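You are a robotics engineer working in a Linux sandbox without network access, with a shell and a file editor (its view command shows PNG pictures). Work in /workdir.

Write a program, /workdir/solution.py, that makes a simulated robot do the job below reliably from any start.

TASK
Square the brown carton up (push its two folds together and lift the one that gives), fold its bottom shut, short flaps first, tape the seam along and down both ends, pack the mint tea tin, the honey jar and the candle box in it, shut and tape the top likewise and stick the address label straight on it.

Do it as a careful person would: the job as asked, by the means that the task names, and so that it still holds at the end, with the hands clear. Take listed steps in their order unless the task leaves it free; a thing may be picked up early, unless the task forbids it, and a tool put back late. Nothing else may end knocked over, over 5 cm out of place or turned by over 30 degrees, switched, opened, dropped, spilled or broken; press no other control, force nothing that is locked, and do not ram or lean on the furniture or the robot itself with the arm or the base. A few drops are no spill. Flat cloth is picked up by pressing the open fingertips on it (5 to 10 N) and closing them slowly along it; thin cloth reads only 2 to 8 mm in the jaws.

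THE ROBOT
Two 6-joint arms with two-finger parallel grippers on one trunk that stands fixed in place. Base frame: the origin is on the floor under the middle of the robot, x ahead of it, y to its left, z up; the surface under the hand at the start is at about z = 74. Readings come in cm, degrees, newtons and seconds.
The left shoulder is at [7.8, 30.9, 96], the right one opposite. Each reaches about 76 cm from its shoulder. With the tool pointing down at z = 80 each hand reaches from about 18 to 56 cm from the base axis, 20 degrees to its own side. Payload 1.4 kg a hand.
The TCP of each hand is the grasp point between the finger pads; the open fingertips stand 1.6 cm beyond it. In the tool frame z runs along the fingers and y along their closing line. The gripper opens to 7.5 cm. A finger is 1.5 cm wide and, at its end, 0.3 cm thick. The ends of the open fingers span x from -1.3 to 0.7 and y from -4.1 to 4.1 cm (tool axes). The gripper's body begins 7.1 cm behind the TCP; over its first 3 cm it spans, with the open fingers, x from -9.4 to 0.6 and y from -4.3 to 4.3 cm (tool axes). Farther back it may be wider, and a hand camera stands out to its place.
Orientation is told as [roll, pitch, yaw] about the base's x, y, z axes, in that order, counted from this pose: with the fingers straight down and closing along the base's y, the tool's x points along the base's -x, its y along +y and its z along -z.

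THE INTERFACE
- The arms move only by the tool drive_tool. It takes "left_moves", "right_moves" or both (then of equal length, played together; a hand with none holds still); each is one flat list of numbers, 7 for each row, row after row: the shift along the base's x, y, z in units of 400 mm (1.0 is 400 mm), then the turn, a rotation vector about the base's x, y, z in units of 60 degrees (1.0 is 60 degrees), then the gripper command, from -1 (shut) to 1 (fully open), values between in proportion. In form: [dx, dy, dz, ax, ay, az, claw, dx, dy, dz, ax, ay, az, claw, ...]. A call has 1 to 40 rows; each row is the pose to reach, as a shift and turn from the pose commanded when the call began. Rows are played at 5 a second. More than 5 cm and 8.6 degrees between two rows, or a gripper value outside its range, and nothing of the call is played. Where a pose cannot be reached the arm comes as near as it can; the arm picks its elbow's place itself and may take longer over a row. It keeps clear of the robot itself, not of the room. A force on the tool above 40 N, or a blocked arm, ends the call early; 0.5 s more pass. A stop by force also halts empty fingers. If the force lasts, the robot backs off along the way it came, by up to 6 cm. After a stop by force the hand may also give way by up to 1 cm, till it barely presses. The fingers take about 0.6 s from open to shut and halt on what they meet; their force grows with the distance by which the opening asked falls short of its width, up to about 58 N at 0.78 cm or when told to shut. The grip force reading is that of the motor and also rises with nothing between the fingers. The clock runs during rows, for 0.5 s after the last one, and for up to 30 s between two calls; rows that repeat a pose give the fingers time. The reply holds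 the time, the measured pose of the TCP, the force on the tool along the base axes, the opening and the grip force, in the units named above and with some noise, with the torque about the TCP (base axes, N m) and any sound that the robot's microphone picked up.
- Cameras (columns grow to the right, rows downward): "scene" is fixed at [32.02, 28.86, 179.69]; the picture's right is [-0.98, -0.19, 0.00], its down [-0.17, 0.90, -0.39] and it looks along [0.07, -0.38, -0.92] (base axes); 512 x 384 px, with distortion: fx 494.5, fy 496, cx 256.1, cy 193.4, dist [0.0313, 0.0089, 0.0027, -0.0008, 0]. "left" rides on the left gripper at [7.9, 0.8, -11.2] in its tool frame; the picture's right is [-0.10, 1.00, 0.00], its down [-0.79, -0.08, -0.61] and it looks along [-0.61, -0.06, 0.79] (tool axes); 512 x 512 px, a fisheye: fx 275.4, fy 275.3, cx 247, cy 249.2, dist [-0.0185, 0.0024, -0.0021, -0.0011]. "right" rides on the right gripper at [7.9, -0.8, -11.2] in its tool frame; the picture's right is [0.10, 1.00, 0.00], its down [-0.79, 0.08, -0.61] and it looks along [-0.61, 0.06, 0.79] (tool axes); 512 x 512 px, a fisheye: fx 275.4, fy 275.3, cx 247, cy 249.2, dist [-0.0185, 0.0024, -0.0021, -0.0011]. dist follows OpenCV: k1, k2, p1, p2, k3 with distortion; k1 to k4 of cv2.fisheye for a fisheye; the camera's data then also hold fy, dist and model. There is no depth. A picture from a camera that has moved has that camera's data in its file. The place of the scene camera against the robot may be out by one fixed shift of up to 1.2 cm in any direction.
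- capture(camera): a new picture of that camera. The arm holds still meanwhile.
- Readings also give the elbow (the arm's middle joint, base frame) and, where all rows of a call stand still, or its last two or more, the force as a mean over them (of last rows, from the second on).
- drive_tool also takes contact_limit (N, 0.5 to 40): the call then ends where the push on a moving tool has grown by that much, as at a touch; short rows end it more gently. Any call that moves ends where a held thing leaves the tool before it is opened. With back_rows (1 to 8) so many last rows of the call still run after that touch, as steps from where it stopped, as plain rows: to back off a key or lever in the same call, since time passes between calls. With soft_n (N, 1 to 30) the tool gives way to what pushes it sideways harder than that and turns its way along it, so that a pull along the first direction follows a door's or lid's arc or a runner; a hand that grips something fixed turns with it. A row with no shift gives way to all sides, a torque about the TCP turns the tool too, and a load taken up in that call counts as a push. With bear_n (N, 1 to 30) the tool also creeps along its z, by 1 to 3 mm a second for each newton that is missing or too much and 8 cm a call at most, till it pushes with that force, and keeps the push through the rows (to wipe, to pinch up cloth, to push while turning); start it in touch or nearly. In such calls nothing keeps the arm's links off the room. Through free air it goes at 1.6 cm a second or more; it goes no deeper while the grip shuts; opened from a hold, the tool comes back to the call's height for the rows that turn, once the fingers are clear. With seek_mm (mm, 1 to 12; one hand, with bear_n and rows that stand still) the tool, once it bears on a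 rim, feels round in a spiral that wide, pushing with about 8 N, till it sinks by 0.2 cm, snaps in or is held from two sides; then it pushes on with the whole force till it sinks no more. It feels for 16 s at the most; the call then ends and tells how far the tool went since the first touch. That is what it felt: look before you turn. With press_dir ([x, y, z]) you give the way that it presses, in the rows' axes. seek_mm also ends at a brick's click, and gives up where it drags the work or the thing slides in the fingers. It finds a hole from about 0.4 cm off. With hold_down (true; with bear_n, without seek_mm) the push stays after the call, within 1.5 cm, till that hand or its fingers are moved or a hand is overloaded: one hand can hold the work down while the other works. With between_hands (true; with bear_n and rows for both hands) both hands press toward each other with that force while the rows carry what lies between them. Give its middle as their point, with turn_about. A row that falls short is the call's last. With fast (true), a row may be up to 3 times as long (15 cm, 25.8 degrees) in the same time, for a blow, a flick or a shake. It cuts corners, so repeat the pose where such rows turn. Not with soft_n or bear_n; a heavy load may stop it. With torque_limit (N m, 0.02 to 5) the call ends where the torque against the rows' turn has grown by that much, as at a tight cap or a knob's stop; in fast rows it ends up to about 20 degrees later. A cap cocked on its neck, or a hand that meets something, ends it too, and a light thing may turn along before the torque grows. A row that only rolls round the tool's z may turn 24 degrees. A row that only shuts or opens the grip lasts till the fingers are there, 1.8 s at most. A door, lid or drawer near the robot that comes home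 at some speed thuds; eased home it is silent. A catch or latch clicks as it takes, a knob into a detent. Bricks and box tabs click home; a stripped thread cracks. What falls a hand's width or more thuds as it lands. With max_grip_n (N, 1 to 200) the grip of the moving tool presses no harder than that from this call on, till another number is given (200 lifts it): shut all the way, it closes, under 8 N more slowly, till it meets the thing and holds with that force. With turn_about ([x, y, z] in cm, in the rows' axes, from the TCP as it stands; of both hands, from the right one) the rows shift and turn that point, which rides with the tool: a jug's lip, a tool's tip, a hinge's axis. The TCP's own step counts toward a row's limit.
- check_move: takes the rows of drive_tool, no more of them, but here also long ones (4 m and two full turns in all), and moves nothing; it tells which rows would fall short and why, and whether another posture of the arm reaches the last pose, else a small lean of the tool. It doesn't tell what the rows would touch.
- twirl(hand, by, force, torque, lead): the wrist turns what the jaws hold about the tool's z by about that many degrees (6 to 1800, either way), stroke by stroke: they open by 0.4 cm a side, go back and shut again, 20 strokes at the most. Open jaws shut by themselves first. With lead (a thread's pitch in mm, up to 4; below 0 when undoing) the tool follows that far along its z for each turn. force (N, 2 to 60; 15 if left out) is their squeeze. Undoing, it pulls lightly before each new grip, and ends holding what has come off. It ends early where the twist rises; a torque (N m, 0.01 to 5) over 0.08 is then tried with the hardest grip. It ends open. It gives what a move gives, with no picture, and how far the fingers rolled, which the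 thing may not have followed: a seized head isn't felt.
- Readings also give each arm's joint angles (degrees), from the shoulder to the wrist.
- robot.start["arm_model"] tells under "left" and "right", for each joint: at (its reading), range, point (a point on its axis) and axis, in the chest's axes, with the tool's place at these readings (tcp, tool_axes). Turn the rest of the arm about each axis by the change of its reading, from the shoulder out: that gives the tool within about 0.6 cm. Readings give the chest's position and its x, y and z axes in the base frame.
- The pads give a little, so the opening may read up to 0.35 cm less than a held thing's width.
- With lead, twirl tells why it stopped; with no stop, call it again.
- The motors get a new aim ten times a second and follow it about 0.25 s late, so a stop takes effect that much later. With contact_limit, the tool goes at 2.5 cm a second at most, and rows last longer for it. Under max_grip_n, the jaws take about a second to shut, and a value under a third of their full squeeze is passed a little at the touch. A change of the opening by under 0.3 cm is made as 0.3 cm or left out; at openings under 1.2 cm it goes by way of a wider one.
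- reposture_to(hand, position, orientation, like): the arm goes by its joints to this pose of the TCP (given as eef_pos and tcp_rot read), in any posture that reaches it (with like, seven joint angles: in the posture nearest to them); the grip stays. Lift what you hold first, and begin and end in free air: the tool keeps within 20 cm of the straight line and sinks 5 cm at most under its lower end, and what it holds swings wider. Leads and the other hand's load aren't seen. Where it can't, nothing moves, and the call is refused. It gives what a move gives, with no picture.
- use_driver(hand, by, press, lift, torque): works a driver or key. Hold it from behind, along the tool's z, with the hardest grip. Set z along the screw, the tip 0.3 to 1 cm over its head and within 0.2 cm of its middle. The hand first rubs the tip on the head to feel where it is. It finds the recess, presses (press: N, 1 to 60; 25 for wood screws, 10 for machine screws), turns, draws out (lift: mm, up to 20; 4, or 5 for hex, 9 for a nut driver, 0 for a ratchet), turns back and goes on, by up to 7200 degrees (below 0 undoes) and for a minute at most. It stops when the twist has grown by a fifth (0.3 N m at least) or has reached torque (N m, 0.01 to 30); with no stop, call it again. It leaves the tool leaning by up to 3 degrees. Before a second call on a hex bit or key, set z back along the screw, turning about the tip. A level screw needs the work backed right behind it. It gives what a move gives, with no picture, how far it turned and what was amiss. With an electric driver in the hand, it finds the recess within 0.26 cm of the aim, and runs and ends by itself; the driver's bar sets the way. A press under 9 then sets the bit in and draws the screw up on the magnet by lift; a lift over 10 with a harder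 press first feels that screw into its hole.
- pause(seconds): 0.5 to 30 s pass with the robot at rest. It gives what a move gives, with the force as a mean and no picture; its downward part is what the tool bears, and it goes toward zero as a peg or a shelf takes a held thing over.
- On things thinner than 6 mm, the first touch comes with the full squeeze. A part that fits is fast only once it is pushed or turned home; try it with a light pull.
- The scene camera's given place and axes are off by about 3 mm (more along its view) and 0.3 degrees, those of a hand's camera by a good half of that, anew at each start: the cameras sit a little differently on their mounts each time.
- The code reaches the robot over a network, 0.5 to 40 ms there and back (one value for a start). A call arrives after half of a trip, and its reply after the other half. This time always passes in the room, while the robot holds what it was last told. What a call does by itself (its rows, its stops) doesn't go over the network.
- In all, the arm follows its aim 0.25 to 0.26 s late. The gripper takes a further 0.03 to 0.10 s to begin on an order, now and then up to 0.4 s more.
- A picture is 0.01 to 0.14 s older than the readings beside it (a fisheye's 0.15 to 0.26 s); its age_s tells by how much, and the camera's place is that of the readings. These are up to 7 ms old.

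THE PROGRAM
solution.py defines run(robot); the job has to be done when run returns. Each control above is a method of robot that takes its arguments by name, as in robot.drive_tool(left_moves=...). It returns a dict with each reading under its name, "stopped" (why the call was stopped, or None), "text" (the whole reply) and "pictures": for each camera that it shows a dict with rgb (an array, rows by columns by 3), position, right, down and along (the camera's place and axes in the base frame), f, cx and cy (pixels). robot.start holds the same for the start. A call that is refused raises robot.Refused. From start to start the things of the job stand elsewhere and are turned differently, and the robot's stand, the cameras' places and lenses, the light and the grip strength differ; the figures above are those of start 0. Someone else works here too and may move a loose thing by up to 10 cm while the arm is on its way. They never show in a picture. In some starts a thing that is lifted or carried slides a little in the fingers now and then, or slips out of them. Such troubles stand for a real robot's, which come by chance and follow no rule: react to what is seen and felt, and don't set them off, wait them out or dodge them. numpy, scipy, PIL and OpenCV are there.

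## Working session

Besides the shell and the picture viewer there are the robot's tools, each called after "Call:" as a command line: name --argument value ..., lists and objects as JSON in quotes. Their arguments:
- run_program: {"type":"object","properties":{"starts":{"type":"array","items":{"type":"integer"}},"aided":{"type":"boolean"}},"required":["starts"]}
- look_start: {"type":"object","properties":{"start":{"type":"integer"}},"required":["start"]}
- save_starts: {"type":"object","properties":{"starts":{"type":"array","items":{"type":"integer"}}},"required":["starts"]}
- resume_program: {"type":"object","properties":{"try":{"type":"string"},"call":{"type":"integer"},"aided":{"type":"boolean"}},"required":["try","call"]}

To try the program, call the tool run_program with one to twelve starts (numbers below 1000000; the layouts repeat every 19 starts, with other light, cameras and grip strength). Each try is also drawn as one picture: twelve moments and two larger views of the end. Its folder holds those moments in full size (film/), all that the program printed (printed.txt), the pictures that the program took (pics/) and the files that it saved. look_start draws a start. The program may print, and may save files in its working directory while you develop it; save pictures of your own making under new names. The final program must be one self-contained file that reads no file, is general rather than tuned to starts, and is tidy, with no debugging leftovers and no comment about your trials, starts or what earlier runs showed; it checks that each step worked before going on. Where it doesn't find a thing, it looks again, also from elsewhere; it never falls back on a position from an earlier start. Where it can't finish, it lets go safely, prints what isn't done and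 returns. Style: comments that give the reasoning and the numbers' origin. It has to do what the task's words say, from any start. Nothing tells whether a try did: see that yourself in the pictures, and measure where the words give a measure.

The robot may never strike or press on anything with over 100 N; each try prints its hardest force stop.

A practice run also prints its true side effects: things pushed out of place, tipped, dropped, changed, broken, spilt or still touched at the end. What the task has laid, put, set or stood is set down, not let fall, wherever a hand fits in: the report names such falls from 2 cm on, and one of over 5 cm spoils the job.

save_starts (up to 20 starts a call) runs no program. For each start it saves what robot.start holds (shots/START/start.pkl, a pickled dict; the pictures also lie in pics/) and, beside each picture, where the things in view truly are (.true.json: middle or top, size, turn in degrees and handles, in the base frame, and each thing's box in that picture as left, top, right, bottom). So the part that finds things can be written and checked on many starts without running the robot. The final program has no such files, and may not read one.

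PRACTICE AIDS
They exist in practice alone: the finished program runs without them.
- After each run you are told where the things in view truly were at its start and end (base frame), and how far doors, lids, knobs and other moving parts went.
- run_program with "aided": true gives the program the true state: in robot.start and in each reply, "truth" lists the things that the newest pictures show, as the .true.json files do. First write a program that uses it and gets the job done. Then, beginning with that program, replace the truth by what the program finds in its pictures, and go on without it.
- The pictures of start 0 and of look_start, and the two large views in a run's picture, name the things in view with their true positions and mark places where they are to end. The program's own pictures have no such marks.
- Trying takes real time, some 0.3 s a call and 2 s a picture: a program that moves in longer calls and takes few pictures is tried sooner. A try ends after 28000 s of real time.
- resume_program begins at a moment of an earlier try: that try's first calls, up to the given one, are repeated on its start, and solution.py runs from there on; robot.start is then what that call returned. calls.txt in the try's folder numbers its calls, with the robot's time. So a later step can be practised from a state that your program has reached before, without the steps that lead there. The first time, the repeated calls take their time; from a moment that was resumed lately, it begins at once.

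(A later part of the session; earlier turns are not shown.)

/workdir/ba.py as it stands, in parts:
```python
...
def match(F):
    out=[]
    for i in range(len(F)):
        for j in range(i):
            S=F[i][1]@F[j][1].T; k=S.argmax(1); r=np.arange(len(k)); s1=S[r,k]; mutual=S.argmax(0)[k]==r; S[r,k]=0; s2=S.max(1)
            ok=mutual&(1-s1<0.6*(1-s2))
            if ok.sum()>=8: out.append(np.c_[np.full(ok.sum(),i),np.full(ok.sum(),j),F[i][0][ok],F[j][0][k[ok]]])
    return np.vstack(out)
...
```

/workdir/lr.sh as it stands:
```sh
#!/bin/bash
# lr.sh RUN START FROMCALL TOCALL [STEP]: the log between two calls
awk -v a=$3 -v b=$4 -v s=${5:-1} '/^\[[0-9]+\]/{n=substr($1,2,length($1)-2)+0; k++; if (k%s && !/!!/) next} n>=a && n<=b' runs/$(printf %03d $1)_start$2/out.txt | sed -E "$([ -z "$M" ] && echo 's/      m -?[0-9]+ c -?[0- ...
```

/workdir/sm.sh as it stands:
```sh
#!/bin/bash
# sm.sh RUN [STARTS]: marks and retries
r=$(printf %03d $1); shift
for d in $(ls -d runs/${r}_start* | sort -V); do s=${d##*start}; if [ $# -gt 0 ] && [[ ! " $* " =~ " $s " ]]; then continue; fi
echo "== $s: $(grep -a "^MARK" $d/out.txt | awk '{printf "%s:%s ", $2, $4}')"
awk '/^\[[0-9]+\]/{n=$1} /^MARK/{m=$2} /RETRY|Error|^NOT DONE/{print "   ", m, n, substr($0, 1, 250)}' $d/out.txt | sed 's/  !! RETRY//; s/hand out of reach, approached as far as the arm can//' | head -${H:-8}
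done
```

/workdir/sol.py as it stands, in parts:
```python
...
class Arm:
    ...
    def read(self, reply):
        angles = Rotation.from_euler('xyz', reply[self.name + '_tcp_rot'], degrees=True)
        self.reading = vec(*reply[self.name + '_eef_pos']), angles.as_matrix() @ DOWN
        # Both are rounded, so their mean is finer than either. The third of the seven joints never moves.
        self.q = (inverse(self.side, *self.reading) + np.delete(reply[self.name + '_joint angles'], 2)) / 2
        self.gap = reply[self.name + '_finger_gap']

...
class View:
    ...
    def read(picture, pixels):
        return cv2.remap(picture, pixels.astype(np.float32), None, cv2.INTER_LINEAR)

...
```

```bash
cd /workdir && ./lr.sh 102 2 440 480 1 | cut -c1-200 | head -40; echo; ./lr.sh 102 7 440 506 1 | cut -c1-200 | head -50
```

```text
[440] r 37.4 -26.0 95.7 e -0.2 -0.0 -0.3 | l 45.6 -16.8 94.3 e 0.2 0.1 -0.1 gap 0.3 | Bb=-20 fb=46 rb=96 lb=96 Bt=6 th=87 32.6 -26.3 86.4 y-55 t90
[442] r 37.8 -25.7 95.1 e -0.2 -0.1 -0.1 | l 45.6 -16.8 94.3 e 0.3 0.2 -0.1 gap 0.3 | Bb=-19 fb=51 rb=96 lb=96 Bt=6 th=87 32.8 -26.3 86.4 y-54 t90
[444] r 38.2 -25.5 94.5 e -0.2 -0.1 -0.0 | l 45.6 -16.8 94.3 e 0.3 0.3 -0.1 gap 0.3 | Bb=-19 fb=57 rb=96 lb=96 Bt=6 th=87 32.8 -26.3 86.4 y-54 t90
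[446] r 38.4 -25.3 93.9 e -0.1 -0.0 -0.2 | l 45.6 -16.8 94.3 e 0.3 0.2 -0.1 gap 0.3 | Bb=-19 fb=65 rb=96 lb=96 Bt=6 th=87 32.8 -26.3 86.4 y-54 t90
[448] r 38.7 -25.1 93.2 e -0.1 -0.0 -0.1 | l 45.6 -16.8 94.3 e 0.3 0.2 -0.1 gap 0.3 | Bb=-19 fb=71 rb=96 lb=96 Bt=6 th=88 32.8 -26.3 86.4 y-54 t90
[450] r 38.8 -25.0 92.4 e -0.1 -0.1 0.1 | l 45.6 -16.8 94.3 e 0.4 0.3 -0.0 gap 0.3 | Bb=-19 fb=77 rb=96 lb=96 Bt=6 th=88 32.8 -26.2 86.4 y-54 t90
[452] r 38.9 -24.9 91.7 e -0.1 -0.1 -0.1 | l 45.6 -16.8 94.3 e 0.4 0.3 -0.0 gap 0.3 | Bb=-19 fb=89 rb=96 lb=96 Bt=6 th=88 32.8 -26.2 86.4 y-54 t90
[454] r 38.9 -24.9 91.7 e -0.1 -0.1 -0.4 | Bb=-19 fb=90 rb=96 lb=96 Bt=6 th=88 32.8 -26.2 86.4 y-54 t90
[456] l 45.6 -16.8 94.3 e 0.2 0.3 -0.1 | Bb=-21 fb=90 rb=96 lb=96 Bt=6 th=88 32.8 -26.2 86.4 y-54 t90
[458] l 47.4 -15.6 99.9 e -0.8 0.4 0.6 | fb=90 rb=96 Bb=-20 lb=96 Bt=6 th=88 32.9 -26.2 86.4 y-54 t90
  tips left cost 2 [[0.1, -0.86, -0.5], [0.16, -0.75, -0.64]]
[460] l 46.4 -10.7 97.1 e -0.0 0.0 -0.2 | fb=90 rb=96 Bb=-20 lb=96 Bt=7 th=88 32.9 -26.2 86.4 y-54 t90
[462] l 46.4 -10.7 97.1 e 0.2 -0.2 0.1 | fb=90 rb=96 Bb=-20 lb=96 Bt=7 th=88 32.9 -26.2 86.4 y-54 t90
[464] l 46.4 -10.7 97.1 e 0.2 -0.2 0.1 | fb=90 rb=96 Bb=-20 lb=96 Bt=7 th=88 32.9 -26.2 86.4 y-54 t90
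[466] l 46.4 -10.7 97.1 e 0.2 -0.2 0.1 | fb=90 rb=96 Bb=-20 lb=96 Bt=7 th=88 32.9 -26.2 86.4 y-54 t90
[468] l 46.7 -12.9 95.8 e -0.3 0.4 -0.2 | r 38.9 -24.9 91.7 e -0.1 -0.1 -0.4 | fb=90 Bb=-20 rb=96 lb=96 Bt=7 th=88 32.9 -26.2 86.4 y-54 t90
[470] l 46.2 -13.2 96.3 e -0.1 0.2 -0.5 | r 38.9 -24.9 91.7 e -0.1 -0.1 -0.4 | fb=90 Bb=-20 rb=96 lb=96 Bt=7 th=88 32.9 -26.2 86.4 y-54 t90
[472] l 45.7 -13.6 96.7 e 0.3 0.2 -0.1 | r 38.9 -24.9 91.7 e -0.1 -0.1 -0.4 | fb=90 Bb=-19 rb=96 lb=96 Bt=7 th=88 32.9 -26.2 86.4 y-54 t90
[474] l 45.1 -14.0 97.0 e 0.3 0.2 -0.2 | r 38.9 -24.9 91.7 e -0.1 -0.1 -0.4 | fb=90 Bb=-12 rb=96 lb=96 Bt=7 th=88 32.9 -26.2 86.4 y-54 t90
[476] l 44.6 -14.4 97.3 e -0.2 -0.3 0.0 | r 38.9 -24.9 91.7 e -0.0 -0.0 -0.4 | fb=90 rb=96 lb=96 Bt=7 th=88 32.9 -26.2 86.4 y-54 t90
[478] l 44.0 -14.8 97.4 e -1.7 -1.2 1.7 | r 38.9 -24.9 91.7 e 0.2 0.1 -0.4 | fb=90 rb=96 Bb=3 lb=96 ft=-2 Bt=8 th=88 33.1 -26.1 86.4 y-54 t90
[480] l 43.4 -15.2 97.5 e -2.1 -0.9 0.3 | r 38.9 -24.9 91.7 e 0.4 0.2 -0.4 | fb=90 rb=96 Bb=3 lb=96 ft=-2 Bt=10 th=88 33.3 -25.9 86.4 y-54 t90

[440] r 38.6 -25.4 91.7 e -0.3 0.0 -0.5 | Bb=-19 rb=94 lb=93 Bt=2 th=88 32.5 -25.8 86.4 y-58 t90
[442] l 45.3 -17.0 94.3 e -0.4 0.8 -0.7 | Bb=-19 rb=94 lb=93 Bt=2 th=88 32.5 -25.8 86.4 y-58 t90
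[444] l 47.1 -15.9 99.9 e -1.3 0.7 -1.1 | rb=94 Bb=-19 lb=93 Bt=2 th=88 32.5 -25.8 86.4 y-58 t90
  tips left cost 3 [[0.1, -0.86, -0.5], [0.16, -0.75, -0.64]]
[446] l 46.3 -11.1 97.2 e -0.1 -0.2 -0.4 | rb=94 Bb=-19 lb=93 Bt=3 th=88 32.5 -25.8 86.4 y-58 t90
[448] l 46.3 -11.1 97.2 e -0.1 -0.1 -0.4 | rb=94 Bb=-19 lb=93 Bt=3 th=88 32.5 -25.8 86.4 y-58 t90
[450] l 46.3 -11.1 97.2 e -0.1 -0.0 -0.3 | rb=94 Bb=-19 lb=93 Bt=3 th=88 32.5 -25.8 86.4 y-58 t90
[452] l 46.3 -11.1 97.2 e -0.2 -0.0 -0.3 | rb=94 Bb=-19 lb=93 Bt=3 th=88 32.5 -25.8 86.4 y-58 t90
[454] l 46.6 -13.3 95.9 e 0.3 0.3 0.7 | r 38.6 -25.4 91.7 e -0.2 0.1 -0.5 | rb=94 Bb=-19 lb=93 Bt=3 th=88 32.5 -25.8 86.4 y-58 t90
[456] l 46.1 -13.6 96.4 e 0.1 0.2 0.0 | r 38.6 -25.4 91.7 e -0.2 0.1 -0.5 | rb=94 Bb=-19 lb=93 Bt=3 th=88 32.5 -25.8 86.4 y-58 t90
[458] l 45.6 -13.9 96.8 e 0.4 0.0 -0.3 | r 38.6 -25.4 91.7 e -0.2 0.1 -0.5 | Bb=-19 rb=94 lb=93 Bt=3 th=88 32.5 -25.8 86.4 y-58 t90
[460] l 45.0 -14.3 97.1 e 0.3 0.2 -0.3 | r 38.6 -25.4 91.7 e -0.2 -0.0 -0.5 | rb=94 Bb=-12 lb=93 Bt=3 th=88 32.5 -25.8 86.4 y-58 t90
[462] l 44.4 -14.6 97.3 e -0.1 -0.2 -0.0 | r 38.6 -25.4 91.7 e -0.2 0.1 -0.5 | rb=94 lb=93 Bt=3 th=88 32.5 -25.8 86.4 y-58 t90
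[464] l 43.7 -15.0 97.5 e -1.5 -0.9 1.1 | r 38.6 -25.4 91.7 e -0.1 0.2 -0.5 | rb=94 Bb=17 lb=93 Bt=3 th=88 32.5 -25.7 86.4 y-58 t90
[466] l 43.1 -15.4 97.5 e -2.1 -0.8 0.3 | r 38.6 -25.4 91.7 e 0.3 0.2 -0.5 | rb=94 Bb=3 lb=93 ft=-2 Bt=6 th=88 33.0 -25.6 86.4 y-57 t90
[468] l 42.5 -15.8 97.5 e -0.8 -0.1 0.1 | r 38.6 -25.4 91.7 e 0.6 0.2 -0.5 | fb=90 rb=94 lb=93 ft=-2 Bt=7 th=89 33.3 -25.7 86.4 y-58 t90
[470] l 41.8 -16.2 97.4 e 0.0 0.3 0.1 | r 38.6 -25.4 91.7 e 0.7 0.1 -0.5 | fb=90 rb=94 lb=93 ft=-2 Bt=8 th=89 33.3 -25.7 86.4 y-58 t90
[472] l 41.2 -16.6 97.1 e 0.3 0.1 0.1 | r 38.6 -25.4 91.7 e 0.6 0.2 -0.5 | fb=90 rb=94 lb=93 ft=-2 Bt=8 th=89 33.3 -25.6 86.4 y-58 t90
[474] l 40.6 -16.9 96.9 e 0.3 0.1 0.4 | r 38.6 -25.4 91.7 e 0.7 0.1 -0.5 | fb=90 rb=94 Bb=5 lb=93 ft=-2 Bt=8 th=89 33.3 -25.6 86.4 y-58 t90
[476] l 40.1 -17.3 96.5 e 0.3 0.1 0.7 | r 38.6 -25.4 91.7 e 0.6 0.2 -0.5 | fb=90 rb=94 Bb=9 lb=93 ft=-2 Bt=8 th=89 33.3 -25.6 86.4 y-58 t90
[478] l 39.6 -17.6 96.0 e 0.2 0.0 0.9 | r 38.6 -25.4 91.7 e 0.6 0.1 -0.5 | fb=90 rb=94 Bb=15 lb=93 ft=-2 Bt=8 th=89 33.3 -25.6 86.4 y-58 t90
[480] l 39.1 -17.9 95.5 e 0.0 -0.1 1.2 | r 38.6 -25.4 91.7 e 0.6 0.1 -0.5 | fb=90 rb=94 Bb=21 lb=93 ft=-2 Bt=8 th=89 33.3 -25.6 86.4 y-58 t90
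[482] l 38.7 -18.1 94.9 e -0.2 -0.2 1.3 | r 38.6 -25.4 91.7 e 0.6 0.1 -0.6 | fb=90 rb=94 Bb=27 lb=93 ft=-2 Bt=8 th=89 33.3 -25.6 86.4 y-58 t90
[484] l 38.4 -18.4 94.3 e -1.7 -0.9 -1.5 | r 38.6 -25.4 91.7 e 1.3 0.1 -0.6 | fb=90 lb=93 rb=94 Bb=60 ft=-3 Bt=12 th=90 34.1 -25.5 86.4 y-58 t91
[486] l 38.1 -18.5 93.6 e -0.7 -0.2 -1.9 | r 38.6 -25.4 91.7 e 1.6 -0.0 -0.6 | lb=93 rb=94 Bb=68 ft=-2 Bt=11 th=92 34.7 -25.0 86.4 y-62 t90
[488] l 37.9 -18.7 92.9 e -0.1 0.1 -1.6 | r 38.6 -25.4 91.7 e 1.6 -0.0 -0.6 | lb=93 rb=94 Bb=70 ft=-2 Bt=10 th=92 34.8 -24.7 86.4 y-64 t90
[490] l 37.7 -18.8 92.2 e 0.1 0.2 -0.9 | r 38.6 -25.4 91.7 e 1.6 -0.0 -0.6 | lb=93 rb=94 Bb=70 ft=-2 Bt=10 th=92 34.8 -24.7 86.4 y-64 t90
[492] l 37.7 -18.8 91.7 e 0.3 0.3 -0.3 | r 38.6 -25.4 91.7 e 1.6 -0.0 -0.6 | lb=93 rb=94 Bb=69 ft=-2 Bt=10 th=92 34.9 -24.7 86.4 y-64 t90
[495] r 36.2 -26.9 96.5 e 0.2 -0.0 0.1 | l 40.1 -17.3 96.5 e -0.1 0.1 -0.1 | fb=53 lb=93 Bb=39 rb=94 Bt=2 th=90 35.1 -22.9 86.4 y-69 t90
[497] r 35.1 -27.9 99.2 e 0.1 0.0 0.1 | lb=93 fb=53 Bb=39 rb=94 Bt=2 th=90 35.1 -22.9 86.4 y-69 t90
[499] l 40.9 -15.4 98.6 e 0.2 -0.0 -0.1 | lb=93 Bb=39 fb=53 rb=94 Bt=2 th=90 35.1 -22.9 86.4 y-69 t90
[501] l 40.3 -7.2 102.8 e 0.1 0.0 0.1 | fb=53 rb=94 lb=93 Bb=39 Bt=2 th=90 35.1 -22.9 86.4 y-69 t90
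[504] r 31.3 -32.6 100.6 e -0.1 0.1 -0.1 | fb=53 lb=93 Bb=39 rb=94 th=90 35.1 -22.9 86.4 y-69 t90
  LOOK carton 41.4 -20.2 -68.2 skew 90 moved 3.3 1.9 -10.0 score 0.48 err 0.0 -0.2 0.0 0.8
  FLAPS near 56 (0.54) far 39 (0.51) | true fb=53 lb=93 Bb=39 rb=94 th=90 35.1 -22.9 86.4 y-69 t90
MARK bottom call 506 cpu 42 clock None
```

```bash
cd /workdir && ./sm.sh 102 0 6 8; F=1 W=170 ./lr.sh 102 8 156 260 1 | head -70
```

```text
== 0: survey:121 aside:153 open:225 square:305 
    aside [168]  stopped in row 11 (left hand): the force on the tool passed its limit at 40 N (the readings are from after the stop); the commanded pose is now the measured one ['open_carton', 'go', 'follow', 'play', 'drive', 'drive']
    square [310]  right hand would fall short: row 28, 29, 30, 31, 32 (row 28: joint 6 at its end (1 is at the shoulder); short by 0.5 cm and 167.0 degrees; another posture of the arm reaches the last pose) ['fold_bottom', 'fold_shut', 'fold_short_bottom_fl
    square [511]  the left hand is held up ['fold_bottom', 'fold_shut', 'push_flaps', 'follow']
    square [567]  left hand would fall short: row 31, 32 (row 31: joint 6 at its end (1 is at the shoulder); short by 0.9 cm and 102.0 degrees; another posture of the arm reaches the last pose) ['fold_bottom', 'fold_shut', 'push_flaps', 'bring', 'travel', '
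    square [666]  the long flaps do not stay as they are bent ['fold_bottom', 'fold_shut']
== 6: survey:121 aside:155 open:250 square:328 bottom:554 
    aside [188]  the carton does not open ['open_carton']
    square [333]  right hand would fall short: row 31, 32, 33, 34, 35, 36, 37 (row 31: joint 6 at its end (1 is at the shoulder); short by 0.6 cm and 169.0 degrees; another posture of the arm reaches the last pose) ['fold_bottom', 'fold_shut', 'fold_short_b
    bottom [577]  right hand would fall short: row 32 (row 32: joint 6 at its end (1 is at the shoulder); short by 1.8 cm and 217.0 degrees; another posture of the arm reaches the last pose) ['tape_seam', 'travel', 'play', 'drive', 'drive']
    bottom [620]  right hand would fall short: row 29 (row 29: joint 6 at its end (1 is at the shoulder); short by 1.3 cm and 213.0 degrees; another posture of the arm reaches the last pose) ['tape_seam', 'travel', 'play', 'drive', 'drive']
    bottom [783]  right hand would fall short: row 29 (row 29: the arm can't take that pose from this posture; short by 1.4 cm and 219.0 degrees; another posture of the arm reaches the last pose) ['tape_seam', 'set_down', 'travel', 'play', 'drive', 'drive']
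    bottom [790]  right hand would fall short: row 30 (row 30: the arm can't take that pose from this posture; short by 1.6 cm and 219.0 degrees; another posture of the arm reaches the last pose) ['withdraw', 'set_down', 'travel', 'play', 'drive', 'drive']
== 8: survey:121 aside:155 
    aside [190]  the carton does not open ['open_carton']
    aside [238]  the carton does not open ['open_carton']
    aside [266]  stopped in row 3 (left hand): the force on the tool passed its limit at 40 N (the readings are from after the stop); the commanded pose is now the measured one ['open_carton', 'go', 'follow', 'play', 'drive', 'drive']
    aside [309]  the carton does not open ['open_carton']
[157] l 27.7 46.7 104.1 e 0.4 0.2 0.3 F 2 1 2 | th=2
[159] r 20.9 -43.6 80.5 e -0.1 0.0 0.1 F 3 -3 -2 | th=2
[161] l 40.5 -8.7 80.1 e -0.5 -0.1 -0.2 F -4 4 1 | th=2
  LOOK carton 30.8 -26.2 -120.0 skew 4 moved 0.0 -0.1 -0.8 score 0.49 err -0.0 0.0 0.1 -1.0
[166] r 20.7 -43.6 74.5 e -0.1 -0.0 0.0 F -1 1 1 | l 40.8 -8.9 74.1 e -0.8 -0.2 0.2 F -2 2 10 | th=2 34.4 -19.7 74.2 y-119 t0
[168] r 20.7 -43.6 74.0 e -0.2 -0.0 0.2 F -2 1 9 | th=2 34.4 -19.7 74.2 y-119 t0
  level 0.2
[170] r 21.2 -42.7 74.8 e 0.5 1.0 -0.3 F 1 -4 -3 | l 40.3 -9.8 74.1 e -0.6 0.4 0.2 F -2 13 9 | th=2 34.9 -18.8 74.2 y-119 t0
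  slack 0.7
[172] r 38.7 -48.6 74.8 e -0.4 0.9 -0.1 F -5 -1 1 | l 39.3 -10.5 74.1 e -0.5 -0.3 0.3 F 0 4 4 | th=2 38.9 -21.7 74.2 y-91 t0
  slack 1.2
[174] r 38.7 -48.3 76.2 e -0.2 1.0 0.1 F -1 -12 -3 | l 39.3 -10.5 74.1 e -0.7 -0.6 0.4 F -1 14 7 | th=2 38.9 -21.7 74.6 y-91 t2
[176] r 38.7 -48.3 76.2 e -0.1 1.1 0.2 F -0 -14 -2 | l 39.3 -10.5 74.1 e -0.7 -0.7 0.4 F -2 16 8 | th=2 38.9 -21.7 74.7 y-91 t3
[178] r 38.7 -48.3 76.2 e -0.1 1.2 0.2 F 0 -17 -2 | l 39.3 -10.5 74.1 e -0.7 -0.8 0.5 F -2 20 8 | th=2 39.0 -21.7 74.7 y-91 t3
[180] r 38.7 -48.3 76.2 e -0.1 1.3 0.2 F 0 -19 -2 | l 39.3 -10.5 74.1 e -0.7 -0.8 0.5 F -1 21 8 | th=2 39.0 -21.7 74.7 y-91 t3
[182] r 38.7 -48.3 76.2 e -0.1 1.3 0.2 F 1 -22 -1 | l 39.3 -10.5 74.1 e -0.8 -0.9 0.6 F -1 24 7 | th=2 39.0 -21.7 74.7 y-91 t3
[184] r 38.7 -48.3 76.2 e 0.0 1.4 0.4 F 0 -23 -0 | l 39.3 -10.5 74.1 e -0.8 -1.0 0.6 F -2 26 8 | th=2 39.0 -21.7 74.7 y-91 t3
[186] r 38.8 -44.1 83.3 e 1.1 -2.1 0.7 F 0 -11 0 | l 39.3 -10.5 74.1 e -0.1 -0.5 0.2 F -1 6 7 | th=2 39.4 -21.5 76.9 y-89 t15
  slack -1.6
[188] r 38.7 -48.6 74.8 e -0.6 0.8 0.1 F 0 -2 4 | l 39.3 -10.5 74.1 e -0.1 -0.5 0.3 F 1 8 2 | th=2 38.9 -21.8 74.2 y-92 t0
[190] r 38.7 -50.6 75.8 e 0.1 -0.0 -0.2 F -4 3 1 | l 39.3 -8.5 75.1 e 0.1 -0.1 -0.2 F 3 -4 -2 | th=2 38.9 -21.8 74.2 y-92 t0
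  !! RETRY the carton does not open ['open_carton']
[192] l 38.2 -9.6 78.6 e 0.1 -0.2 -0.0 F 0 1 -2 | th=2 38.9 -21.8 74.2 y-92 t0
[194] r 38.8 -50.5 79.6 e 0.2 -0.0 -0.0 F -1 -0 -2 | th=2 38.9 -21.8 74.2 y-92 t0
[196] l 27.7 46.7 104.1 e 0.1 0.1 0.0 F 0 -0 -3 | th=2 38.9 -21.8 74.2 y-92 t0
[198] r 27.6 -45.8 103.8 e -0.0 0.0 0.3 F 1 -0 2 | th=2 38.9 -21.8 74.2 y-92 t0
[200] l 40.5 -11.7 97.2 e -0.3 -0.2 -0.3 F -6 4 -2 | th=2 38.9 -21.8 74.2 y-92 t0
[203] r 33.3 -38.8 96.5 e -0.1 0.1 -0.0 F -1 1 1 | th=2
  LOOK carton 38.7 -29.2 -91.5 skew 4 moved -0.3 -2.5 -0.6 score 0.60 (0.60) err 6.5 -2.1 0.1 0.5
  place carton 39.0 -29.4 -90.4 cost 0.8
  tips right cost 66 [[-0.34, 0.03, -0.94], [-0.26, 0.11, -0.96]]
  tips left cost 2 [[0.36, -0.48, -0.8], [0.26, -0.63, -0.73]]
  tips right cost 11 [[-0.17, 0.02, -0.98], [-0.17, 0.11, -0.98]]
  tips left cost 2 [[0.36, -0.48, -0.8], [0.26, -0.63, -0.73]]
[207] r 38.2 -49.3 80.5 e -0.1 0.2 -0.2 F -5 2 1 | th=2 38.9 -21.8 74.2 y-92 t0
[209] l 39.2 -9.3 80.1 e -0.2 0.1 -0.3 F 5 -4 -1 | th=2 38.9 -21.8 74.2 y-92 t0
  LOOK carton 38.5 -29.6 -91.6 skew 4 moved -0.2 -0.4 -0.1 score 0.55 err -0.2 -0.3 0.1 0.4
[214] r 37.9 -49.7 74.5 e -0.1 0.2 0.0 F 0 1 2 | l 39.0 -9.7 74.1 e -0.3 0.2 0.2 F -1 5 13 | th=2 38.9 -21.8 74.2 y-92 t0
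[216] r 37.9 -49.7 74.0 e 0.0 0.1 -0.1 F 0 1 9 | th=2 38.9 -21.8 74.2 y-92 t0
  level -0.1
[218] r 38.0 -48.7 74.2 e 0.3 0.5 -0.1 F 5 -7 -1 | l 39.0 -10.7 74.1 e -0.6 -0.6 0.3 F -5 10 8 | th=2 38.5 -22.1 74.2 y-90 t0
  slack 1.2
[220] r 38.8 -48.6 74.2 e 0.2 0.5 -0.1 F -7 -3 1 | l 39.1 -10.5 74.1 e -0.7 -0.7 0.4 F 2 2 3 | th=2 38.7 -22.1 74.2 y-89 t0
  slack 1.2
[222] r 38.8 -48.4 75.6 e 0.4 0.6 -0.0 F 0 -13 -2 | l 39.1 -10.5 74.1 e -0.8 -1.0 0.5 F 1 11 5 | th=2 38.7 -22.0 74.6 y-89 t2
[224] r 38.8 -48.4 75.6 e 0.5 0.7 0.2 F 1 -16 -2 | l 39.1 -10.5 74.1 e -0.8 -1.1 0.6 F 2 13 4 | th=2 38.8 -22.0 74.7 y-89 t3
[226] r 38.8 -48.4 75.6 e 0.5 0.8 0.3 F 0 -19 -2 | l 39.1 -10.5 74.1 e -0.9 -1.1 0.6 F 2 15 4 | th=2 38.8 -22.0 74.7 y-89 t3
[228] r 38.8 -48.4 75.6 e 0.5 0.9 0.4 F 0 -21 -2 | l 39.1 -10.5 74.1 e -0.9 -1.2 0.7 F 2 18 4 | th=2 38.8 -22.0 74.7 y-89 t3
[230] r 38.8 -48.4 75.6 e 0.5 1.0 0.4 F 1 -24 -1 | l 39.1 -10.5 74.1 e -0.9 -1.3 0.8 F 2 22 3 | th=2 38.8 -22.0 74.7 y-89 t3
[232] r 38.8 -48.4 75.6 e 0.5 1.0 0.6 F 2 -28 -0 | l 39.1 -10.5 74.1 e -1.0 -1.4 0.8 F 2 24 4 | th=2 38.8 -22.0 74.8 y-89 t3
[234] r 38.9 -44.1 82.8 e 0.5 -2.5 0.5 F 4 -13 1 | l 39.1 -10.5 74.1 e -0.6 -0.6 0.3 F -1 7 9 | th=2 38.8 -21.7 76.9 y-89 t14
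  slack -1.9
[236] r 38.8 -48.6 74.2 e -0.3 0.5 -0.1 F 0 -4 2 | l 39.1 -10.5 74.1 e -0.6 -0.7 0.4 F -1 8 2 | th=2 38.6 -22.0 74.2 y-90 t0
[238] r 38.8 -50.6 75.2 e 0.1 -0.0 0.0 F -5 3 1 | l 39.1 -8.5 75.1 e 0.1 -0.1 -0.0 F 4 -4 -2 | th=2 38.6 -22.0 74.2 y-90 t0
  !! RETRY the carton does not open ['open_carton']
[240] l 37.9 -9.5 78.8 e -0.0 -0.1 -0.0 F 2 -2 -2 | th=2 38.6 -22.0 74.2 y-90 t0
[242] r 39.7 -50.8 79.1 e 0.3 -0.1 0.0 F -0 0 -3 | th=2 38.6 -22.0 74.2 y-90 t0
[244] l 27.7 46.7 104.1 e -0.3 0.4 0.3 F -1 -1 -2 | th=2 38.6 -22.0 74.2 y-90 t0
[246] r 27.6 -45.8 103.8 e 0.0 0.2 0.2 F 2 -0 2 | th=2 38.6 -22.0 74.2 y-90 t0
[248] l 41.2 -11.9 96.9 e -0.3 -0.3 -0.2 F -5 2 -2 | th=2 38.6 -22.0 74.2 y-90 t0
[251] r 33.0 -39.1 95.8 e -0.0 0.1 0.0 F 0 1 1 | th=2 38.6 -22.0 74.2 y-90 t0
  LOOK carton 38.6 -29.3 -89.7 skew 4 moved -0.4 -2.6 0.7 score 0.61 (0.61) err -0.0 0.2 0.2 0.3
  place carton 39.0 -29.5 -90.3 cost 0.8
  tips right cost 88 [[-0.34, 0.02, -0.94], [-0.26, 0.11, -0.96]]
  tips left cost 2 [[0.38, -0.47, -0.8], [0.26, -0.63, -0.73]]
  tips right cost 11 [[-0.17, 0.02, -0.98], [-0.17, 0.11, -0.98]]
  tips left cost 2 [[0.38, -0.47, -0.8], [0.26, -0.63, -0.73]]
[255] r 38.7 -49.5 80.5 e 0.1 -0.0 -0.1 F -4 2 -0 | th=2 38.6 -22.0 74.2 y-90 t0
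[257] l 38.5 -9.4 80.1 e -0.1 0.0 -0.2 F 5 -5 -2 | th=2 38.6 -22.0 74.2 y-90 t0
  LOOK carton 38.5 -29.8 -89.9 skew 4 moved -0.2 -0.4 -0.2 score 0.57 err -0.2 -0.3 0.2 0.1
```

```bash
cd /workdir && for d in runs/*_start*; do if grep -aq "slack" $d/out.txt 2>/dev/null; then echo -n "${d#runs/}:$(grep -ac 'does not open' $d/out.txt)/$(grep -ac 'MARK open' $d/out.txt) "; fi; done; echo; for s in 1 2 3 9 6; do echo "== $s"; n=$(grep -an "level" runs/102_start$s/out.txt | head -1 | cut -d: -f1); sed -n "$((n)),$((n+14))p" runs/102_start$s/out.txt | grep -v slack | cut -c1-150; done
```

```text
085_start0:0/0 085_start12:0/1 085_start18:0/1 085_start4:0/0 085_start5:0/1 085_start7:0/0 086_start0:0/0 087_start12:0/0 088_start12:0/0 089_start0:0/1 089_start18:0/0 089_start4:0/1 089_start5:0/1 089_start7:0/1 092_start0:0/1 092_start12:0/1 092_start18:0/1 092_start4:0/1 092_start5:0/1 092_start7:2/1 094_start0:0/1 094_start12:0/1 094_start15:0/1 094_start18:0/1 094_start4:0/1 094_start5:0/1 094_start7:0/1 094_start9:0/1 101_start0:0/1 101_start13:0/1 101_start18:0/1 101_start2:1/1 101_start4:1/1 101_start5:0/1 101_start7:2/0 101_start9:0/1 102_start0:0/1 102_start1:0/1 102_start18:0/1 102_start2:0/1 102_start3:0/1 102_start4:0/1 102_start6:1/1 102_start7:0/1 102_start8:5/0 102_start9:0/1 
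== 1
  level 0.5
[166] r 20.9 -42.0 75.0 e 0.3 0.3 -0.0 F -0 -7 -2 | l 37.9 -8.1 74.1 e -0.8 -0.3 0.1 F -2 11 6 | th=2 33.1 -17.8 74.3 y-116 t0
[168] r 38.8 -47.4 75.0 e -0.5 1.2 -0.1 F -4 -2 0 | l 39.0 -9.3 74.1 e -0.6 0.1 -0.1 F -1 5 5 | th=2 37.9 -19.9 74.5 y-90 t2
[170] r 38.8 -47.2 76.4 e -0.5 1.4 0.0 F 0 -10 -2 | l 39.0 -9.3 74.1 e -0.5 -0.3 0.1 F -1 13 7 | th=2 38.0 -19.9 74.9 y-90 t4
[172] r 38.8 -47.2 76.4 e -0.7 1.6 0.2 F 0 -14 -1 | l 39.0 -9.3 74.1 e -0.4 -0.4 0.1 F 0 16 7 | th=13 37.9 -20.0 74.2 y-90 t0
[174] r 38.8 -47.2 76.4 e -0.7 1.7 0.3 F 0 -18 -1 | l 39.0 -9.3 74.1 e -0.4 -0.5 0.2 F 1 16 7 | th=13 37.9 -20.0 74.2 y-90 t0
[176] r 38.8 -47.2 76.4 e -0.7 1.8 0.5 F 0 -18 -1 | l 39.0 -9.3 74.1 e -0.4 -0.6 0.2 F 1 19 7 | th=14 37.9 -20.0 74.2 y-90 t0
[178] r 38.8 -47.2 76.4 e -0.7 1.9 0.6 F 1 -22 0 | l 39.0 -9.3 74.1 e -0.4 -0.6 0.2 F 1 21 7 | th=15 37.9 -20.0 74.2 y-90 t0
[180] r 38.8 -47.2 76.4 e -0.8 2.1 0.8 F 0 -24 2 | l 39.0 -9.3 74.1 e -0.4 -0.7 0.3 F -1 24 7 | th=15 37.9 -20.0 74.2 y-90 t0
[182] r 38.8 -42.9 83.6 e -0.2 0.7 0.3 F -0 -5 -0 | l 39.0 -9.3 74.1 e -0.5 -0.2 -0.1 F -1 6 7 | th=44 38.1 -20.1 74.2 y-90 t0
[184] r 38.9 -28.9 87.7 e -0.1 0.0 0.2 F 4 -3 2 | l 39.0 -9.3 74.1 e -0.5 -0.0 -0.1 F -1 4 6 | th=102 38.1 -20.2 74.4 y-90 t0
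== 2
  level 0.1
[166] r 31.1 -39.5 74.7 e -0.2 1.4 -0.1 F 3 -4 -3 | l 33.5 -1.6 74.1 e -0.1 0.3 0.1 F -2 9 6 | th=2 33.2 -12.1 74.2 y-94 t0
[168] r 38.6 -44.6 74.7 e -0.0 1.9 -0.0 F -2 -0 1 | l 40.1 -6.6 74.1 e -3.3 0.9 0.1 F -9 14 13 | th=2 36.1 -16.5 74.2 y-93 t0
[170] r 38.7 -44.3 76.1 e 0.4 1.8 0.1 F 0 -10 -3 | l 40.1 -6.6 74.1 e -2.9 0.3 0.2 F -7 20 9 | th=2 36.4 -16.8 74.6 y-93 t2
[172] r 38.7 -44.3 76.1 e 0.4 1.9 0.2 F 1 -11 -2 | l 40.1 -6.6 74.1 e -2.9 0.2 0.3 F -8 23 10 | th=2 36.4 -16.8 74.6 y-93 t2
[174] r 38.7 -44.3 76.1 e 0.8 1.9 0.6 F -0 -15 -1 | l 40.1 -6.6 74.1 e -2.8 -0.0 0.3 F -7 23 9 | th=2 36.6 -17.0 74.8 y-92 t3
[176] r 38.7 -44.3 76.1 e 1.0 1.8 0.6 F 2 -18 -0 | l 40.1 -6.6 74.1 e -2.7 -0.2 0.3 F -9 28 9 | th=2 36.7 -17.1 74.8 y-92 t3
[178] r 38.7 -44.3 76.1 e 1.0 1.9 0.6 F 2 -21 -0 | l 40.1 -6.6 74.1 e -2.7 -0.3 0.3 F -8 29 9 | th=2 36.7 -17.1 74.8 y-92 t3
[180] r 38.7 -44.3 76.1 e 1.0 2.0 0.6 F 3 -23 -1 | l 40.1 -6.6 74.1 e -2.7 -0.4 0.4 F -6 30 8 | th=2 36.7 -17.1 74.8 y-92 t3
[182] r 38.8 -40.1 83.3 e 0.5 0.0 0.6 F -0 -8 0 | l 40.1 -6.6 74.1 e -2.2 -0.3 0.1 F -6 8 7 | th=40 37.4 -17.7 74.2 y-91 t0
[184] r 39.3 -26.1 87.4 e 0.1 1.0 1.5 F -0 -1 9 | l 40.1 -6.6 74.1 e -2.1 -0.1 0.1 F -8 7 7 | lt=3 th=106 37.5 -17.8 74.4 y-91 t1
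== 3
  level 0.1
[164] r 37.2 -42.8 74.6 e -0.2 0.7 -0.2 F 3 -6 -2 | l 37.4 -4.8 74.1 e -0.0 -0.3 0.1 F -5 10 5 | th=2 37.4 -15.7 74.2 y-90 t0
[166] r 38.7 -44.2 74.6 e 0.1 1.2 -0.2 F 2 -3 -4 | l 42.1 -6.4 74.1 e -3.3 0.5 0.0 F -10 11 10 | th=2 38.8 -16.5 74.2 y-89 t0
[168] r 38.7 -44.0 76.0 e 0.7 0.7 -0.2 F 5 -15 -2 | l 42.1 -6.4 74.1 e -1.8 -0.5 0.1 F -4 16 7 | th=2 40.0 -17.2 74.6 y-91 t2
[170] r 38.7 -44.0 76.0 e 0.4 0.9 0.0 F 4 -18 -1 | l 42.1 -6.4 74.1 e -1.5 -0.7 0.2 F -4 18 6 | th=2 40.2 -17.2 74.7 y-92 t3
[172] r 38.7 -44.0 76.0 e 0.4 1.0 -0.0 F 3 -18 -1 | l 42.1 -6.4 74.1 e -1.5 -0.8 0.2 F -5 21 7 | th=2 40.2 -17.2 74.7 y-92 t3
[174] r 38.7 -44.0 76.0 e 0.2 1.1 0.1 F 1 -21 -0 | l 42.1 -6.4 74.1 e -1.4 -0.9 0.2 F -5 25 7 | th=9 40.2 -17.3 74.2 y-92 t0
[176] r 38.7 -44.0 76.0 e 0.1 1.2 0.2 F 1 -22 0 | l 42.1 -6.4 74.1 e -1.3 -1.0 0.2 F -3 25 5 | th=10 40.2 -17.3 74.2 y-92 t0
[178] r 38.7 -44.0 76.0 e 0.1 1.3 0.4 F -1 -24 1 | l 42.1 -6.4 74.1 e -1.4 -1.1 0.3 F -3 26 6 | th=10 40.2 -17.3 74.2 y-93 t0
[180] r 39.1 -39.8 83.2 e -0.2 -0.5 0.3 F 4 -9 0 | l 42.1 -6.4 74.1 e -1.1 -0.6 0.0 F -1 8 5 | th=40 40.3 -17.4 74.2 y-93 t0
[182] r 40.3 -25.9 87.4 e -0.4 -0.2 0.2 F 1 -3 2 | l 42.1 -6.4 74.1 e -1.0 -0.4 0.0 F -6 6 5 | lt=3 th=104 40.4 -17.5 74.4 y-94 t1
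== 9
  level 0.3
[166] r 22.9 -48.3 74.8 e 0.2 0.7 -0.1 F 0 -6 -3 | l 40.4 -14.6 74.1 e -0.7 -0.4 0.3 F -2 11 6 | th=2 34.7 -24.1 74.2 y-117 t0
[168] r 37.3 -45.8 74.8 e -0.0 0.1 -0.1 F -4 -3 0 | l 38.8 -7.8 74.1 e 0.3 -1.3 0.1 F 4 1 -2 | th=2 37.7 -19.5 74.4 y-92 t1
[170] r 37.3 -45.6 76.2 e -0.0 0.3 0.1 F -0 -13 -1 | l 38.8 -7.8 74.1 e 0.3 -1.4 0.1 F 4 8 2 | th=2 37.7 -19.5 74.9 y-92 t4
[172] r 37.3 -45.6 76.2 e 0.1 0.4 0.2 F -1 -15 -1 | l 38.8 -7.8 74.1 e 0.3 -1.5 0.2 F 3 11 1 | th=2 37.7 -19.4 74.9 y-92 t4
[174] r 37.3 -45.6 76.2 e 0.1 0.5 0.3 F 0 -18 -1 | l 38.8 -7.8 74.1 e 0.3 -1.6 0.2 F 4 13 2 | th=2 37.7 -19.4 74.9 y-92 t4
[176] r 37.3 -45.6 76.2 e 0.1 0.8 0.5 F -1 -20 -1 | l 38.8 -7.8 74.1 e 0.3 -1.7 0.3 F 4 15 1 | th=13 37.7 -19.5 74.2 y-92 t0
[178] r 37.3 -45.6 76.2 e 0.2 0.9 0.7 F 0 -22 1 | l 38.8 -7.8 74.1 e 0.3 -1.7 0.3 F 3 17 2 | th=14 37.7 -19.5 74.2 y-92 t0
[180] r 37.3 -45.6 76.2 e 0.2 1.0 0.8 F -0 -23 1 | l 38.8 -7.8 74.1 e 0.3 -1.8 0.3 F 3 19 1 | th=14 37.7 -19.5 74.2 y-92 t0
[182] r 37.4 -41.3 83.4 e 0.1 -0.3 0.5 F 0 -6 0 | l 38.8 -7.8 74.1 e 0.2 -1.2 -0.1 F 1 3 2 | th=44 37.7 -19.5 74.2 y-92 t0
[184] r 38.0 -27.3 87.5 e -0.2 0.0 0.0 F -1 -2 2 | l 38.8 -7.8 74.1 e 0.3 -0.9 -0.1 F 0 0 4 | th=106 37.5 -19.5 74.4 y-93 t1
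== 6
  level -0.1
[168] r 48.9 -49.7 74.5 e 0.0 0.5 -0.3 F 7 -9 -2 | l 50.0 -11.7 74.1 e -0.9 -0.8 0.1 F -8 13 7 | th=2 49.6 -23.2 74.2 y-91 t0
[170] r 42.5 -51.7 74.5 e 0.0 0.8 -0.1 F 7 -7 -1 | l 42.5 -13.6 74.1 e 1.7 -0.4 0.3 F 7 1 0 | th=2 44.4 -24.8 74.3 y-93 t1
[172] r 42.5 -51.4 75.9 e -0.1 1.0 0.1 F 1 -12 -2 | l 42.5 -13.6 74.1 e 1.6 -0.6 0.5 F 7 7 -0 | th=2 44.2 -24.8 74.8 y-93 t2
[174] r 42.5 -51.4 75.9 e -0.1 1.0 0.2 F 3 -15 -1 | l 42.5 -13.6 74.1 e 1.5 -0.7 0.5 F 8 8 1 | th=2 44.2 -24.8 74.8 y-93 t2
[176] r 42.5 -51.4 75.9 e -0.1 1.2 0.2 F 1 -16 -2 | l 42.5 -13.6 74.1 e 1.5 -0.8 0.6 F 9 11 1 | th=2 44.2 -24.8 74.8 y-93 t2
[178] r 42.5 -51.4 75.9 e -0.1 1.2 0.3 F 0 -20 -2 | l 42.5 -13.6 74.1 e 1.5 -0.9 0.6 F 6 16 1 | th=2 44.2 -24.8 74.8 y-93 t2
[180] r 42.5 -51.4 75.9 e -0.1 1.3 0.5 F 2 -22 -1 | l 42.5 -13.6 74.1 e 1.5 -1.0 0.7 F 8 16 -0 | th=2 44.2 -24.8 74.9 y-93 t3
[182] r 42.5 -51.4 75.9 e -0.1 1.4 0.5 F 2 -24 -1 | l 42.5 -13.6 74.1 e 1.4 -1.0 0.7 F 9 17 0 | th=2 44.2 -24.8 74.9 y-93 t3
[184] r 42.5 -47.2 83.1 e 0.5 -2.0 0.4 F 5 -12 1 | l 42.5 -13.6 74.1 e 1.6 -0.3 0.4 F 6 2 -0 | th=2 44.3 -24.4 77.0 y-93 t14
[186] r 42.5 -51.7 74.5 e -0.5 0.9 -0.2 F 0 -4 3 | l 42.5 -13.6 74.1 e 1.2 -0.3 0.2 F -3 12 4 | th=2 43.9 -24.7 74.3 y-93 t0
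[188] r 42.5 -53.7 75.5 e 0.1 -0.0 -0.2 F -6 5 1 | l 42.5 -11.6 75.1 e 0.3 -0.2 -0.0 F 4 -5 -2 | th=2 43.9 -24.8 74.2 y-93 t0
```

```bash
cd /workdir && cat > op.py <<'E'
import sys,re,glob
for pat in sys.argv[1:]:
  for d in sorted(glob.glob(f'runs/{pat}')):
    L=open(d+'/out.txt',errors='ignore').read().splitlines()
    for i,l in enumerate(L):
        if l.startswith('  level'):
            tips=[x for x in L[:i] if x.startswith('  tips')][-2:]
            rows=[x for x in L[i+1:i+16] if x.startswith('[') and '| l' in x][:9]
            def P(x):
                m=re.match(r'\[\d+\] r (\S+) (\S+) (\S+) e (\S+) (\S+) (\S+) F (\S+) (\S+) (\S+).*\| l (\S+) (\S+) (\S+) e (\S+) (\S+) (\S+) F (\S+) (\S+) (\S+).*th=(\S+) (\S+) (\S+) (\S+)',x)
                return [float(v) for v in m.groups()] if m else None
            R=[p for p in map(P,rows) if p]
            if len(R)<4: continue
            k=next((k for k,r in enumerate(R) if r[18]>4),None)
            r=R[k if k is not None and k<8 else min(7,len(R)-1)]; b=R[2]
            print(d[5:],l.strip(),'OPEN@%s'%k,'F r %.0f l %.0f'%(-r[7],r[16]),'| at14: lz %.1f lFz %.0f lx %.1f rz %.1f fold %.1f gap %.1f'%(b[14],b[17],b[9]+b[12]-b[19],b[2]+b[5]-float(l.split()[1])-74,(b[21]-74.2)*3.4,b[10]+b[13]-b[1]-b[4]),*[re.sub(r'.*?\[\[(.*?)\].*',r'(\1)',t) for t in tips])
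E
python3 op.py '092_*' '094_*' '101_*' '102_*'
```

```text
092_start0 level 0.1 OPEN@3 F r 9 l 9 | at14: lz 0.6 lFz 7 lx 0.9 rz 0.4 fold 0.0 gap 36.5 (-0.17, 0.03, -0.98) (0.05, -0.47, -0.88)
092_start12 level -0.1 OPEN@3 F r 6 l 4 | at14: lz -0.1 lFz 7 lx 2.6 rz 0.5 fold 0.0 gap 36.5 (-0.42, 0.04, -0.91) (-0.09, -0.07, -0.99)
092_start18 level -0.9 OPEN@3 F r 7 l 5 | at14: lz 0.3 lFz 6 lx -1.0 rz 0.7 fold 0.0 gap 36.5 (-0.26, -0.0, -0.97) (0.18, -0.16, -0.97)
092_start4 level 0.4 OPEN@3 F r 7 l 7 | at14: lz 0.4 lFz 1 lx -0.9 rz 0.2 fold 0.3 gap 36.4 (-0.33, 0.07, -0.94) (0.28, -0.33, -0.9)
092_start5 level -0.2 OPEN@3 F r 6 l 6 | at14: lz 0.3 lFz 5 lx -2.0 rz 0.3 fold 0.0 gap 36.2 (-0.0, 0.02, -1.0) (0.26, -0.42, -0.87)
092_start7 level 0.2 OPEN@None F r -5 l -4 | at14: lz -0.0 lFz 8 lx -0.7 rz 0.3 fold 0.0 gap 36.1 (-0.42, 0.04, -0.91) (-0.01, -0.17, -0.98)
092_start7 level -0.2 OPEN@None F r -4 l -4 | at14: lz 0.5 lFz 7 lx -1.8 rz 0.1 fold 0.0 gap 35.9 (-0.26, 0.0, -0.97) (0.4, -0.44, -0.8)
092_start7 level -0.3 OPEN@3 F r 9 l 0 | at14: lz 0.5 lFz -1 lx -3.6 rz 0.4 fold 0.0 gap 35.2 (-0.17, -0.01, -0.98) (0.14, -0.45, -0.88)
094_start0 level 0.1 OPEN@3 F r 9 l 6 | at14: lz 0.5 lFz 11 lx 1.4 rz 0.3 fold 0.0 gap 36.2 (-0.17, 0.03, -0.98) (0.06, -0.38, -0.92)
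094_start12 level -0.0 OPEN@3 F r 5 l 5 | at14: lz -0.1 lFz 6 lx 2.1 rz 0.4 fold 0.0 gap 36.5 (-0.42, 0.03, -0.91) (-0.09, -0.07, -0.99)
094_start15 level 0.3 OPEN@3 F r 10 l 1 | at14: lz 0.4 lFz 2 lx -0.2 rz 0.4 fold 0.0 gap 36.2 (-0.26, 0.02, -0.97) (-0.08, -0.47, -0.88)
094_start18 level -1.1 OPEN@3 F r 7 l 7 | at14: lz 0.2 lFz 6 lx -1.5 rz 1.0 fold 0.0 gap 36.3 (-0.34, -0.01, -0.94) (0.18, -0.16, -0.97)
094_start4 level 0.3 OPEN@3 F r 9 l 5 | at14: lz 0.1 lFz 6 lx -0.1 rz 0.2 fold 0.0 gap 36.4 (-0.33, 0.07, -0.94) (0.28, -0.33, -0.9)
094_start5 level -0.2 OPEN@3 F r 6 l 5 | at14: lz 0.3 lFz 10 lx -2.0 rz 0.5 fold 0.0 gap 36.4 (-0.0, 0.02, -1.0) (0.26, -0.42, -0.87)
094_start7 level 0.1 OPEN@3 F r 9 l 4 | at14: lz 0.1 lFz 6 lx -0.4 rz 0.3 fold 0.0 gap 36.1 (-0.42, 0.04, -0.91) (-0.01, -0.17, -0.98)
094_start9 level 0.3 OPEN@3 F r 6 l 4 | at14: lz 0.4 lFz -2 lx 1.2 rz 0.3 fold 0.7 gap 36.4 (-0.37, 0.21, -0.91) (0.18, -0.62, -0.76)
101_start0 level -0.0 OPEN@3 F r 9 l 5 | at14: lz 0.5 lFz 6 lx 1.1 rz 0.3 fold 0.0 gap 36.3 (-0.17, 0.03, -0.98) (0.05, -0.47, -0.88)
101_start13 level 0.1 OPEN@3 F r 7 l 6 | at14: lz 0.7 lFz -0 lx 0.1 rz 0.7 fold 0.0 gap 36.3 (-0.4, 0.14, -0.91) (0.23, -0.36, -0.9)
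101_start18 level -1.0 OPEN@3 F r 7 l 6 | at14: lz 0.2 lFz 6 lx -1.3 rz 0.7 fold 0.0 gap 36.2 (-0.34, -0.01, -0.94) (0.18, -0.16, -0.97)
101_start2 level 0.1 OPEN@None F r -3 l -3 | at14: lz 0.2 lFz 8 lx 0.7 rz 0.4 fold 0.0 gap 36.3 (-0.42, 0.05, -0.91) (0.08, -0.08, -0.99)
101_start2 level 0.0 OPEN@3 F r 8 l 6 | at14: lz 0.2 lFz 6 lx -0.2 rz 0.1 fold 0.0 gap 36.5 (-0.34, 0.03, -0.94) (-0.02, -0.47, -0.88)
101_start4 level 0.4 OPEN@None F r -4 l -4 | at14: lz 0.5 lFz 4 lx -1.3 rz 0.2 fold 0.3 gap 36.6 (-0.33, 0.07, -0.94) (0.35, -0.34, -0.87)
101_start4 level 0.2 OPEN@3 F r 10 l 4 | at14: lz 0.2 lFz 6 lx -1.4 rz 0.1 fold 0.0 gap 36.4 (-0.17, 0.01, -0.98) (0.1, -0.47, -0.88)
101_start5 level -0.2 OPEN@3 F r 7 l 6 | at14: lz 0.3 lFz 7 lx -2.0 rz 0.3 fold 0.0 gap 36.1 (-0.0, 0.02, -1.0) (0.26, -0.42, -0.87)
101_start7 level 0.0 OPEN@None F r -4 l -4 | at14: lz -0.0 lFz 7 lx -0.9 rz 0.3 fold 0.0 gap 36.2 (-0.42, 0.04, -0.91) (-0.01, -0.17, -0.98)
101_start7 level -0.3 OPEN@None F r -4 l -4 | at14: lz 0.5 lFz 5 lx -1.6 rz 0.1 fold 0.0 gap 36.1 (-0.26, 0.01, -0.97) (0.46, -0.45, -0.76)
101_start7 level -0.4 OPEN@3 F r 2 l 3 | at14: lz 0.3 lFz -3 lx -3.3 rz 0.1 fold 0.0 gap 35.5 (-0.17, -0.01, -0.98) (0.14, -0.45, -0.88)
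101_start9 level 0.3 OPEN@3 F r 6 l 3 | at14: lz 0.3 lFz -0 lx 1.1 rz 0.3 fold 0.7 gap 36.5 (-0.37, 0.21, -0.91) (0.12, -0.59, -0.8)
102_start0 level -0.0 OPEN@5 F r 20 l 22 | at14: lz 0.4 lFz 10 lx 1.6 rz 1.6 fold 1.4 gap 36.2 (-0.17, 0.03, -0.98) (0.05, -0.47, -0.88)
102_start1 level 0.5 OPEN@3 F r 14 l 16 | at14: lz 0.1 lFz 7 lx 0.5 rz 1.9 fold 2.4 gap 36.2 (-0.48, 0.16, -0.86) (0.17, -0.39, -0.9)
102_start18 level -0.9 OPEN@6 F r 21 l 23 | at14: lz 0.2 lFz 6 lx -1.1 rz 2.3 fold 1.4 gap 36.2 (-0.26, -0.0, -0.97) (0.19, -0.16, -0.97)
102_start2 level 0.1 OPEN@8 F r 23 l 30 | at14: lz 0.2 lFz 9 lx 0.8 rz 2.1 fold 1.4 gap 36.2 (-0.42, 0.05, -0.91) (0.08, -0.08, -0.99)
102_start3 level 0.1 OPEN@5 F r 21 l 25 | at14: lz 0.1 lFz 7 lx 0.3 rz 1.7 fold 1.4 gap 36.4 (-0.34, 0.01, -0.94) (-0.16, -0.38, -0.91)
102_start4 level 0.5 OPEN@4 F r 17 l 18 | at14: lz 0.4 lFz 6 lx -0.7 rz 2.0 fold 2.0 gap 36.2 (-0.33, 0.07, -0.94) (0.36, -0.34, -0.87)
102_start6 level -0.1 OPEN@None F r 24 l 17 | at14: lz 0.5 lFz -0 lx -0.1 rz 2.1 fold 2.0 gap 36.2 (0.09, 0.02, -1.0) (0.48, -0.29, -0.83)
102_start6 level -0.0 OPEN@5 F r 21 l 16 | at14: lz 0.6 lFz 2 lx -0.3 rz 1.6 fold 1.4 gap 36.3 (-0.09, 0.02, -1.0) (0.41, -0.49, -0.76)
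102_start7 level 0.1 OPEN@4 F r 18 l 13 | at14: lz 0.1 lFz 4 lx -0.9 rz 1.8 fold 1.4 gap 36.0 (-0.42, 0.04, -0.91) (-0.01, -0.17, -0.98)
102_start8 level 0.2 OPEN@None F r 23 l 26 | at14: lz 0.4 lFz 7 lx -0.3 rz 2.1 fold 1.4 gap 36.2 (-0.4, 0.14, -0.9) (0.4, -0.3, -0.86)
102_start8 level -0.1 OPEN@None F r 28 l 24 | at14: lz 0.5 lFz 5 lx -0.4 rz 1.7 fold 1.4 gap 36.3 (-0.17, 0.02, -0.98) (0.36, -0.48, -0.8)
102_start8 level -0.1 OPEN@None F r 29 l 29 | at14: lz 0.5 lFz 7 lx -1.2 rz 1.7 fold 1.4 gap 36.2 (-0.17, 0.02, -0.98) (0.37, -0.47, -0.8)
102_start9 level 0.3 OPEN@5 F r 20 l 15 | at14: lz 0.1 lFz 2 lx 1.4 rz 2.0 fold 2.4 gap 36.1 (-0.3, 0.17, -0.94) (0.12, -0.59, -0.8)
```

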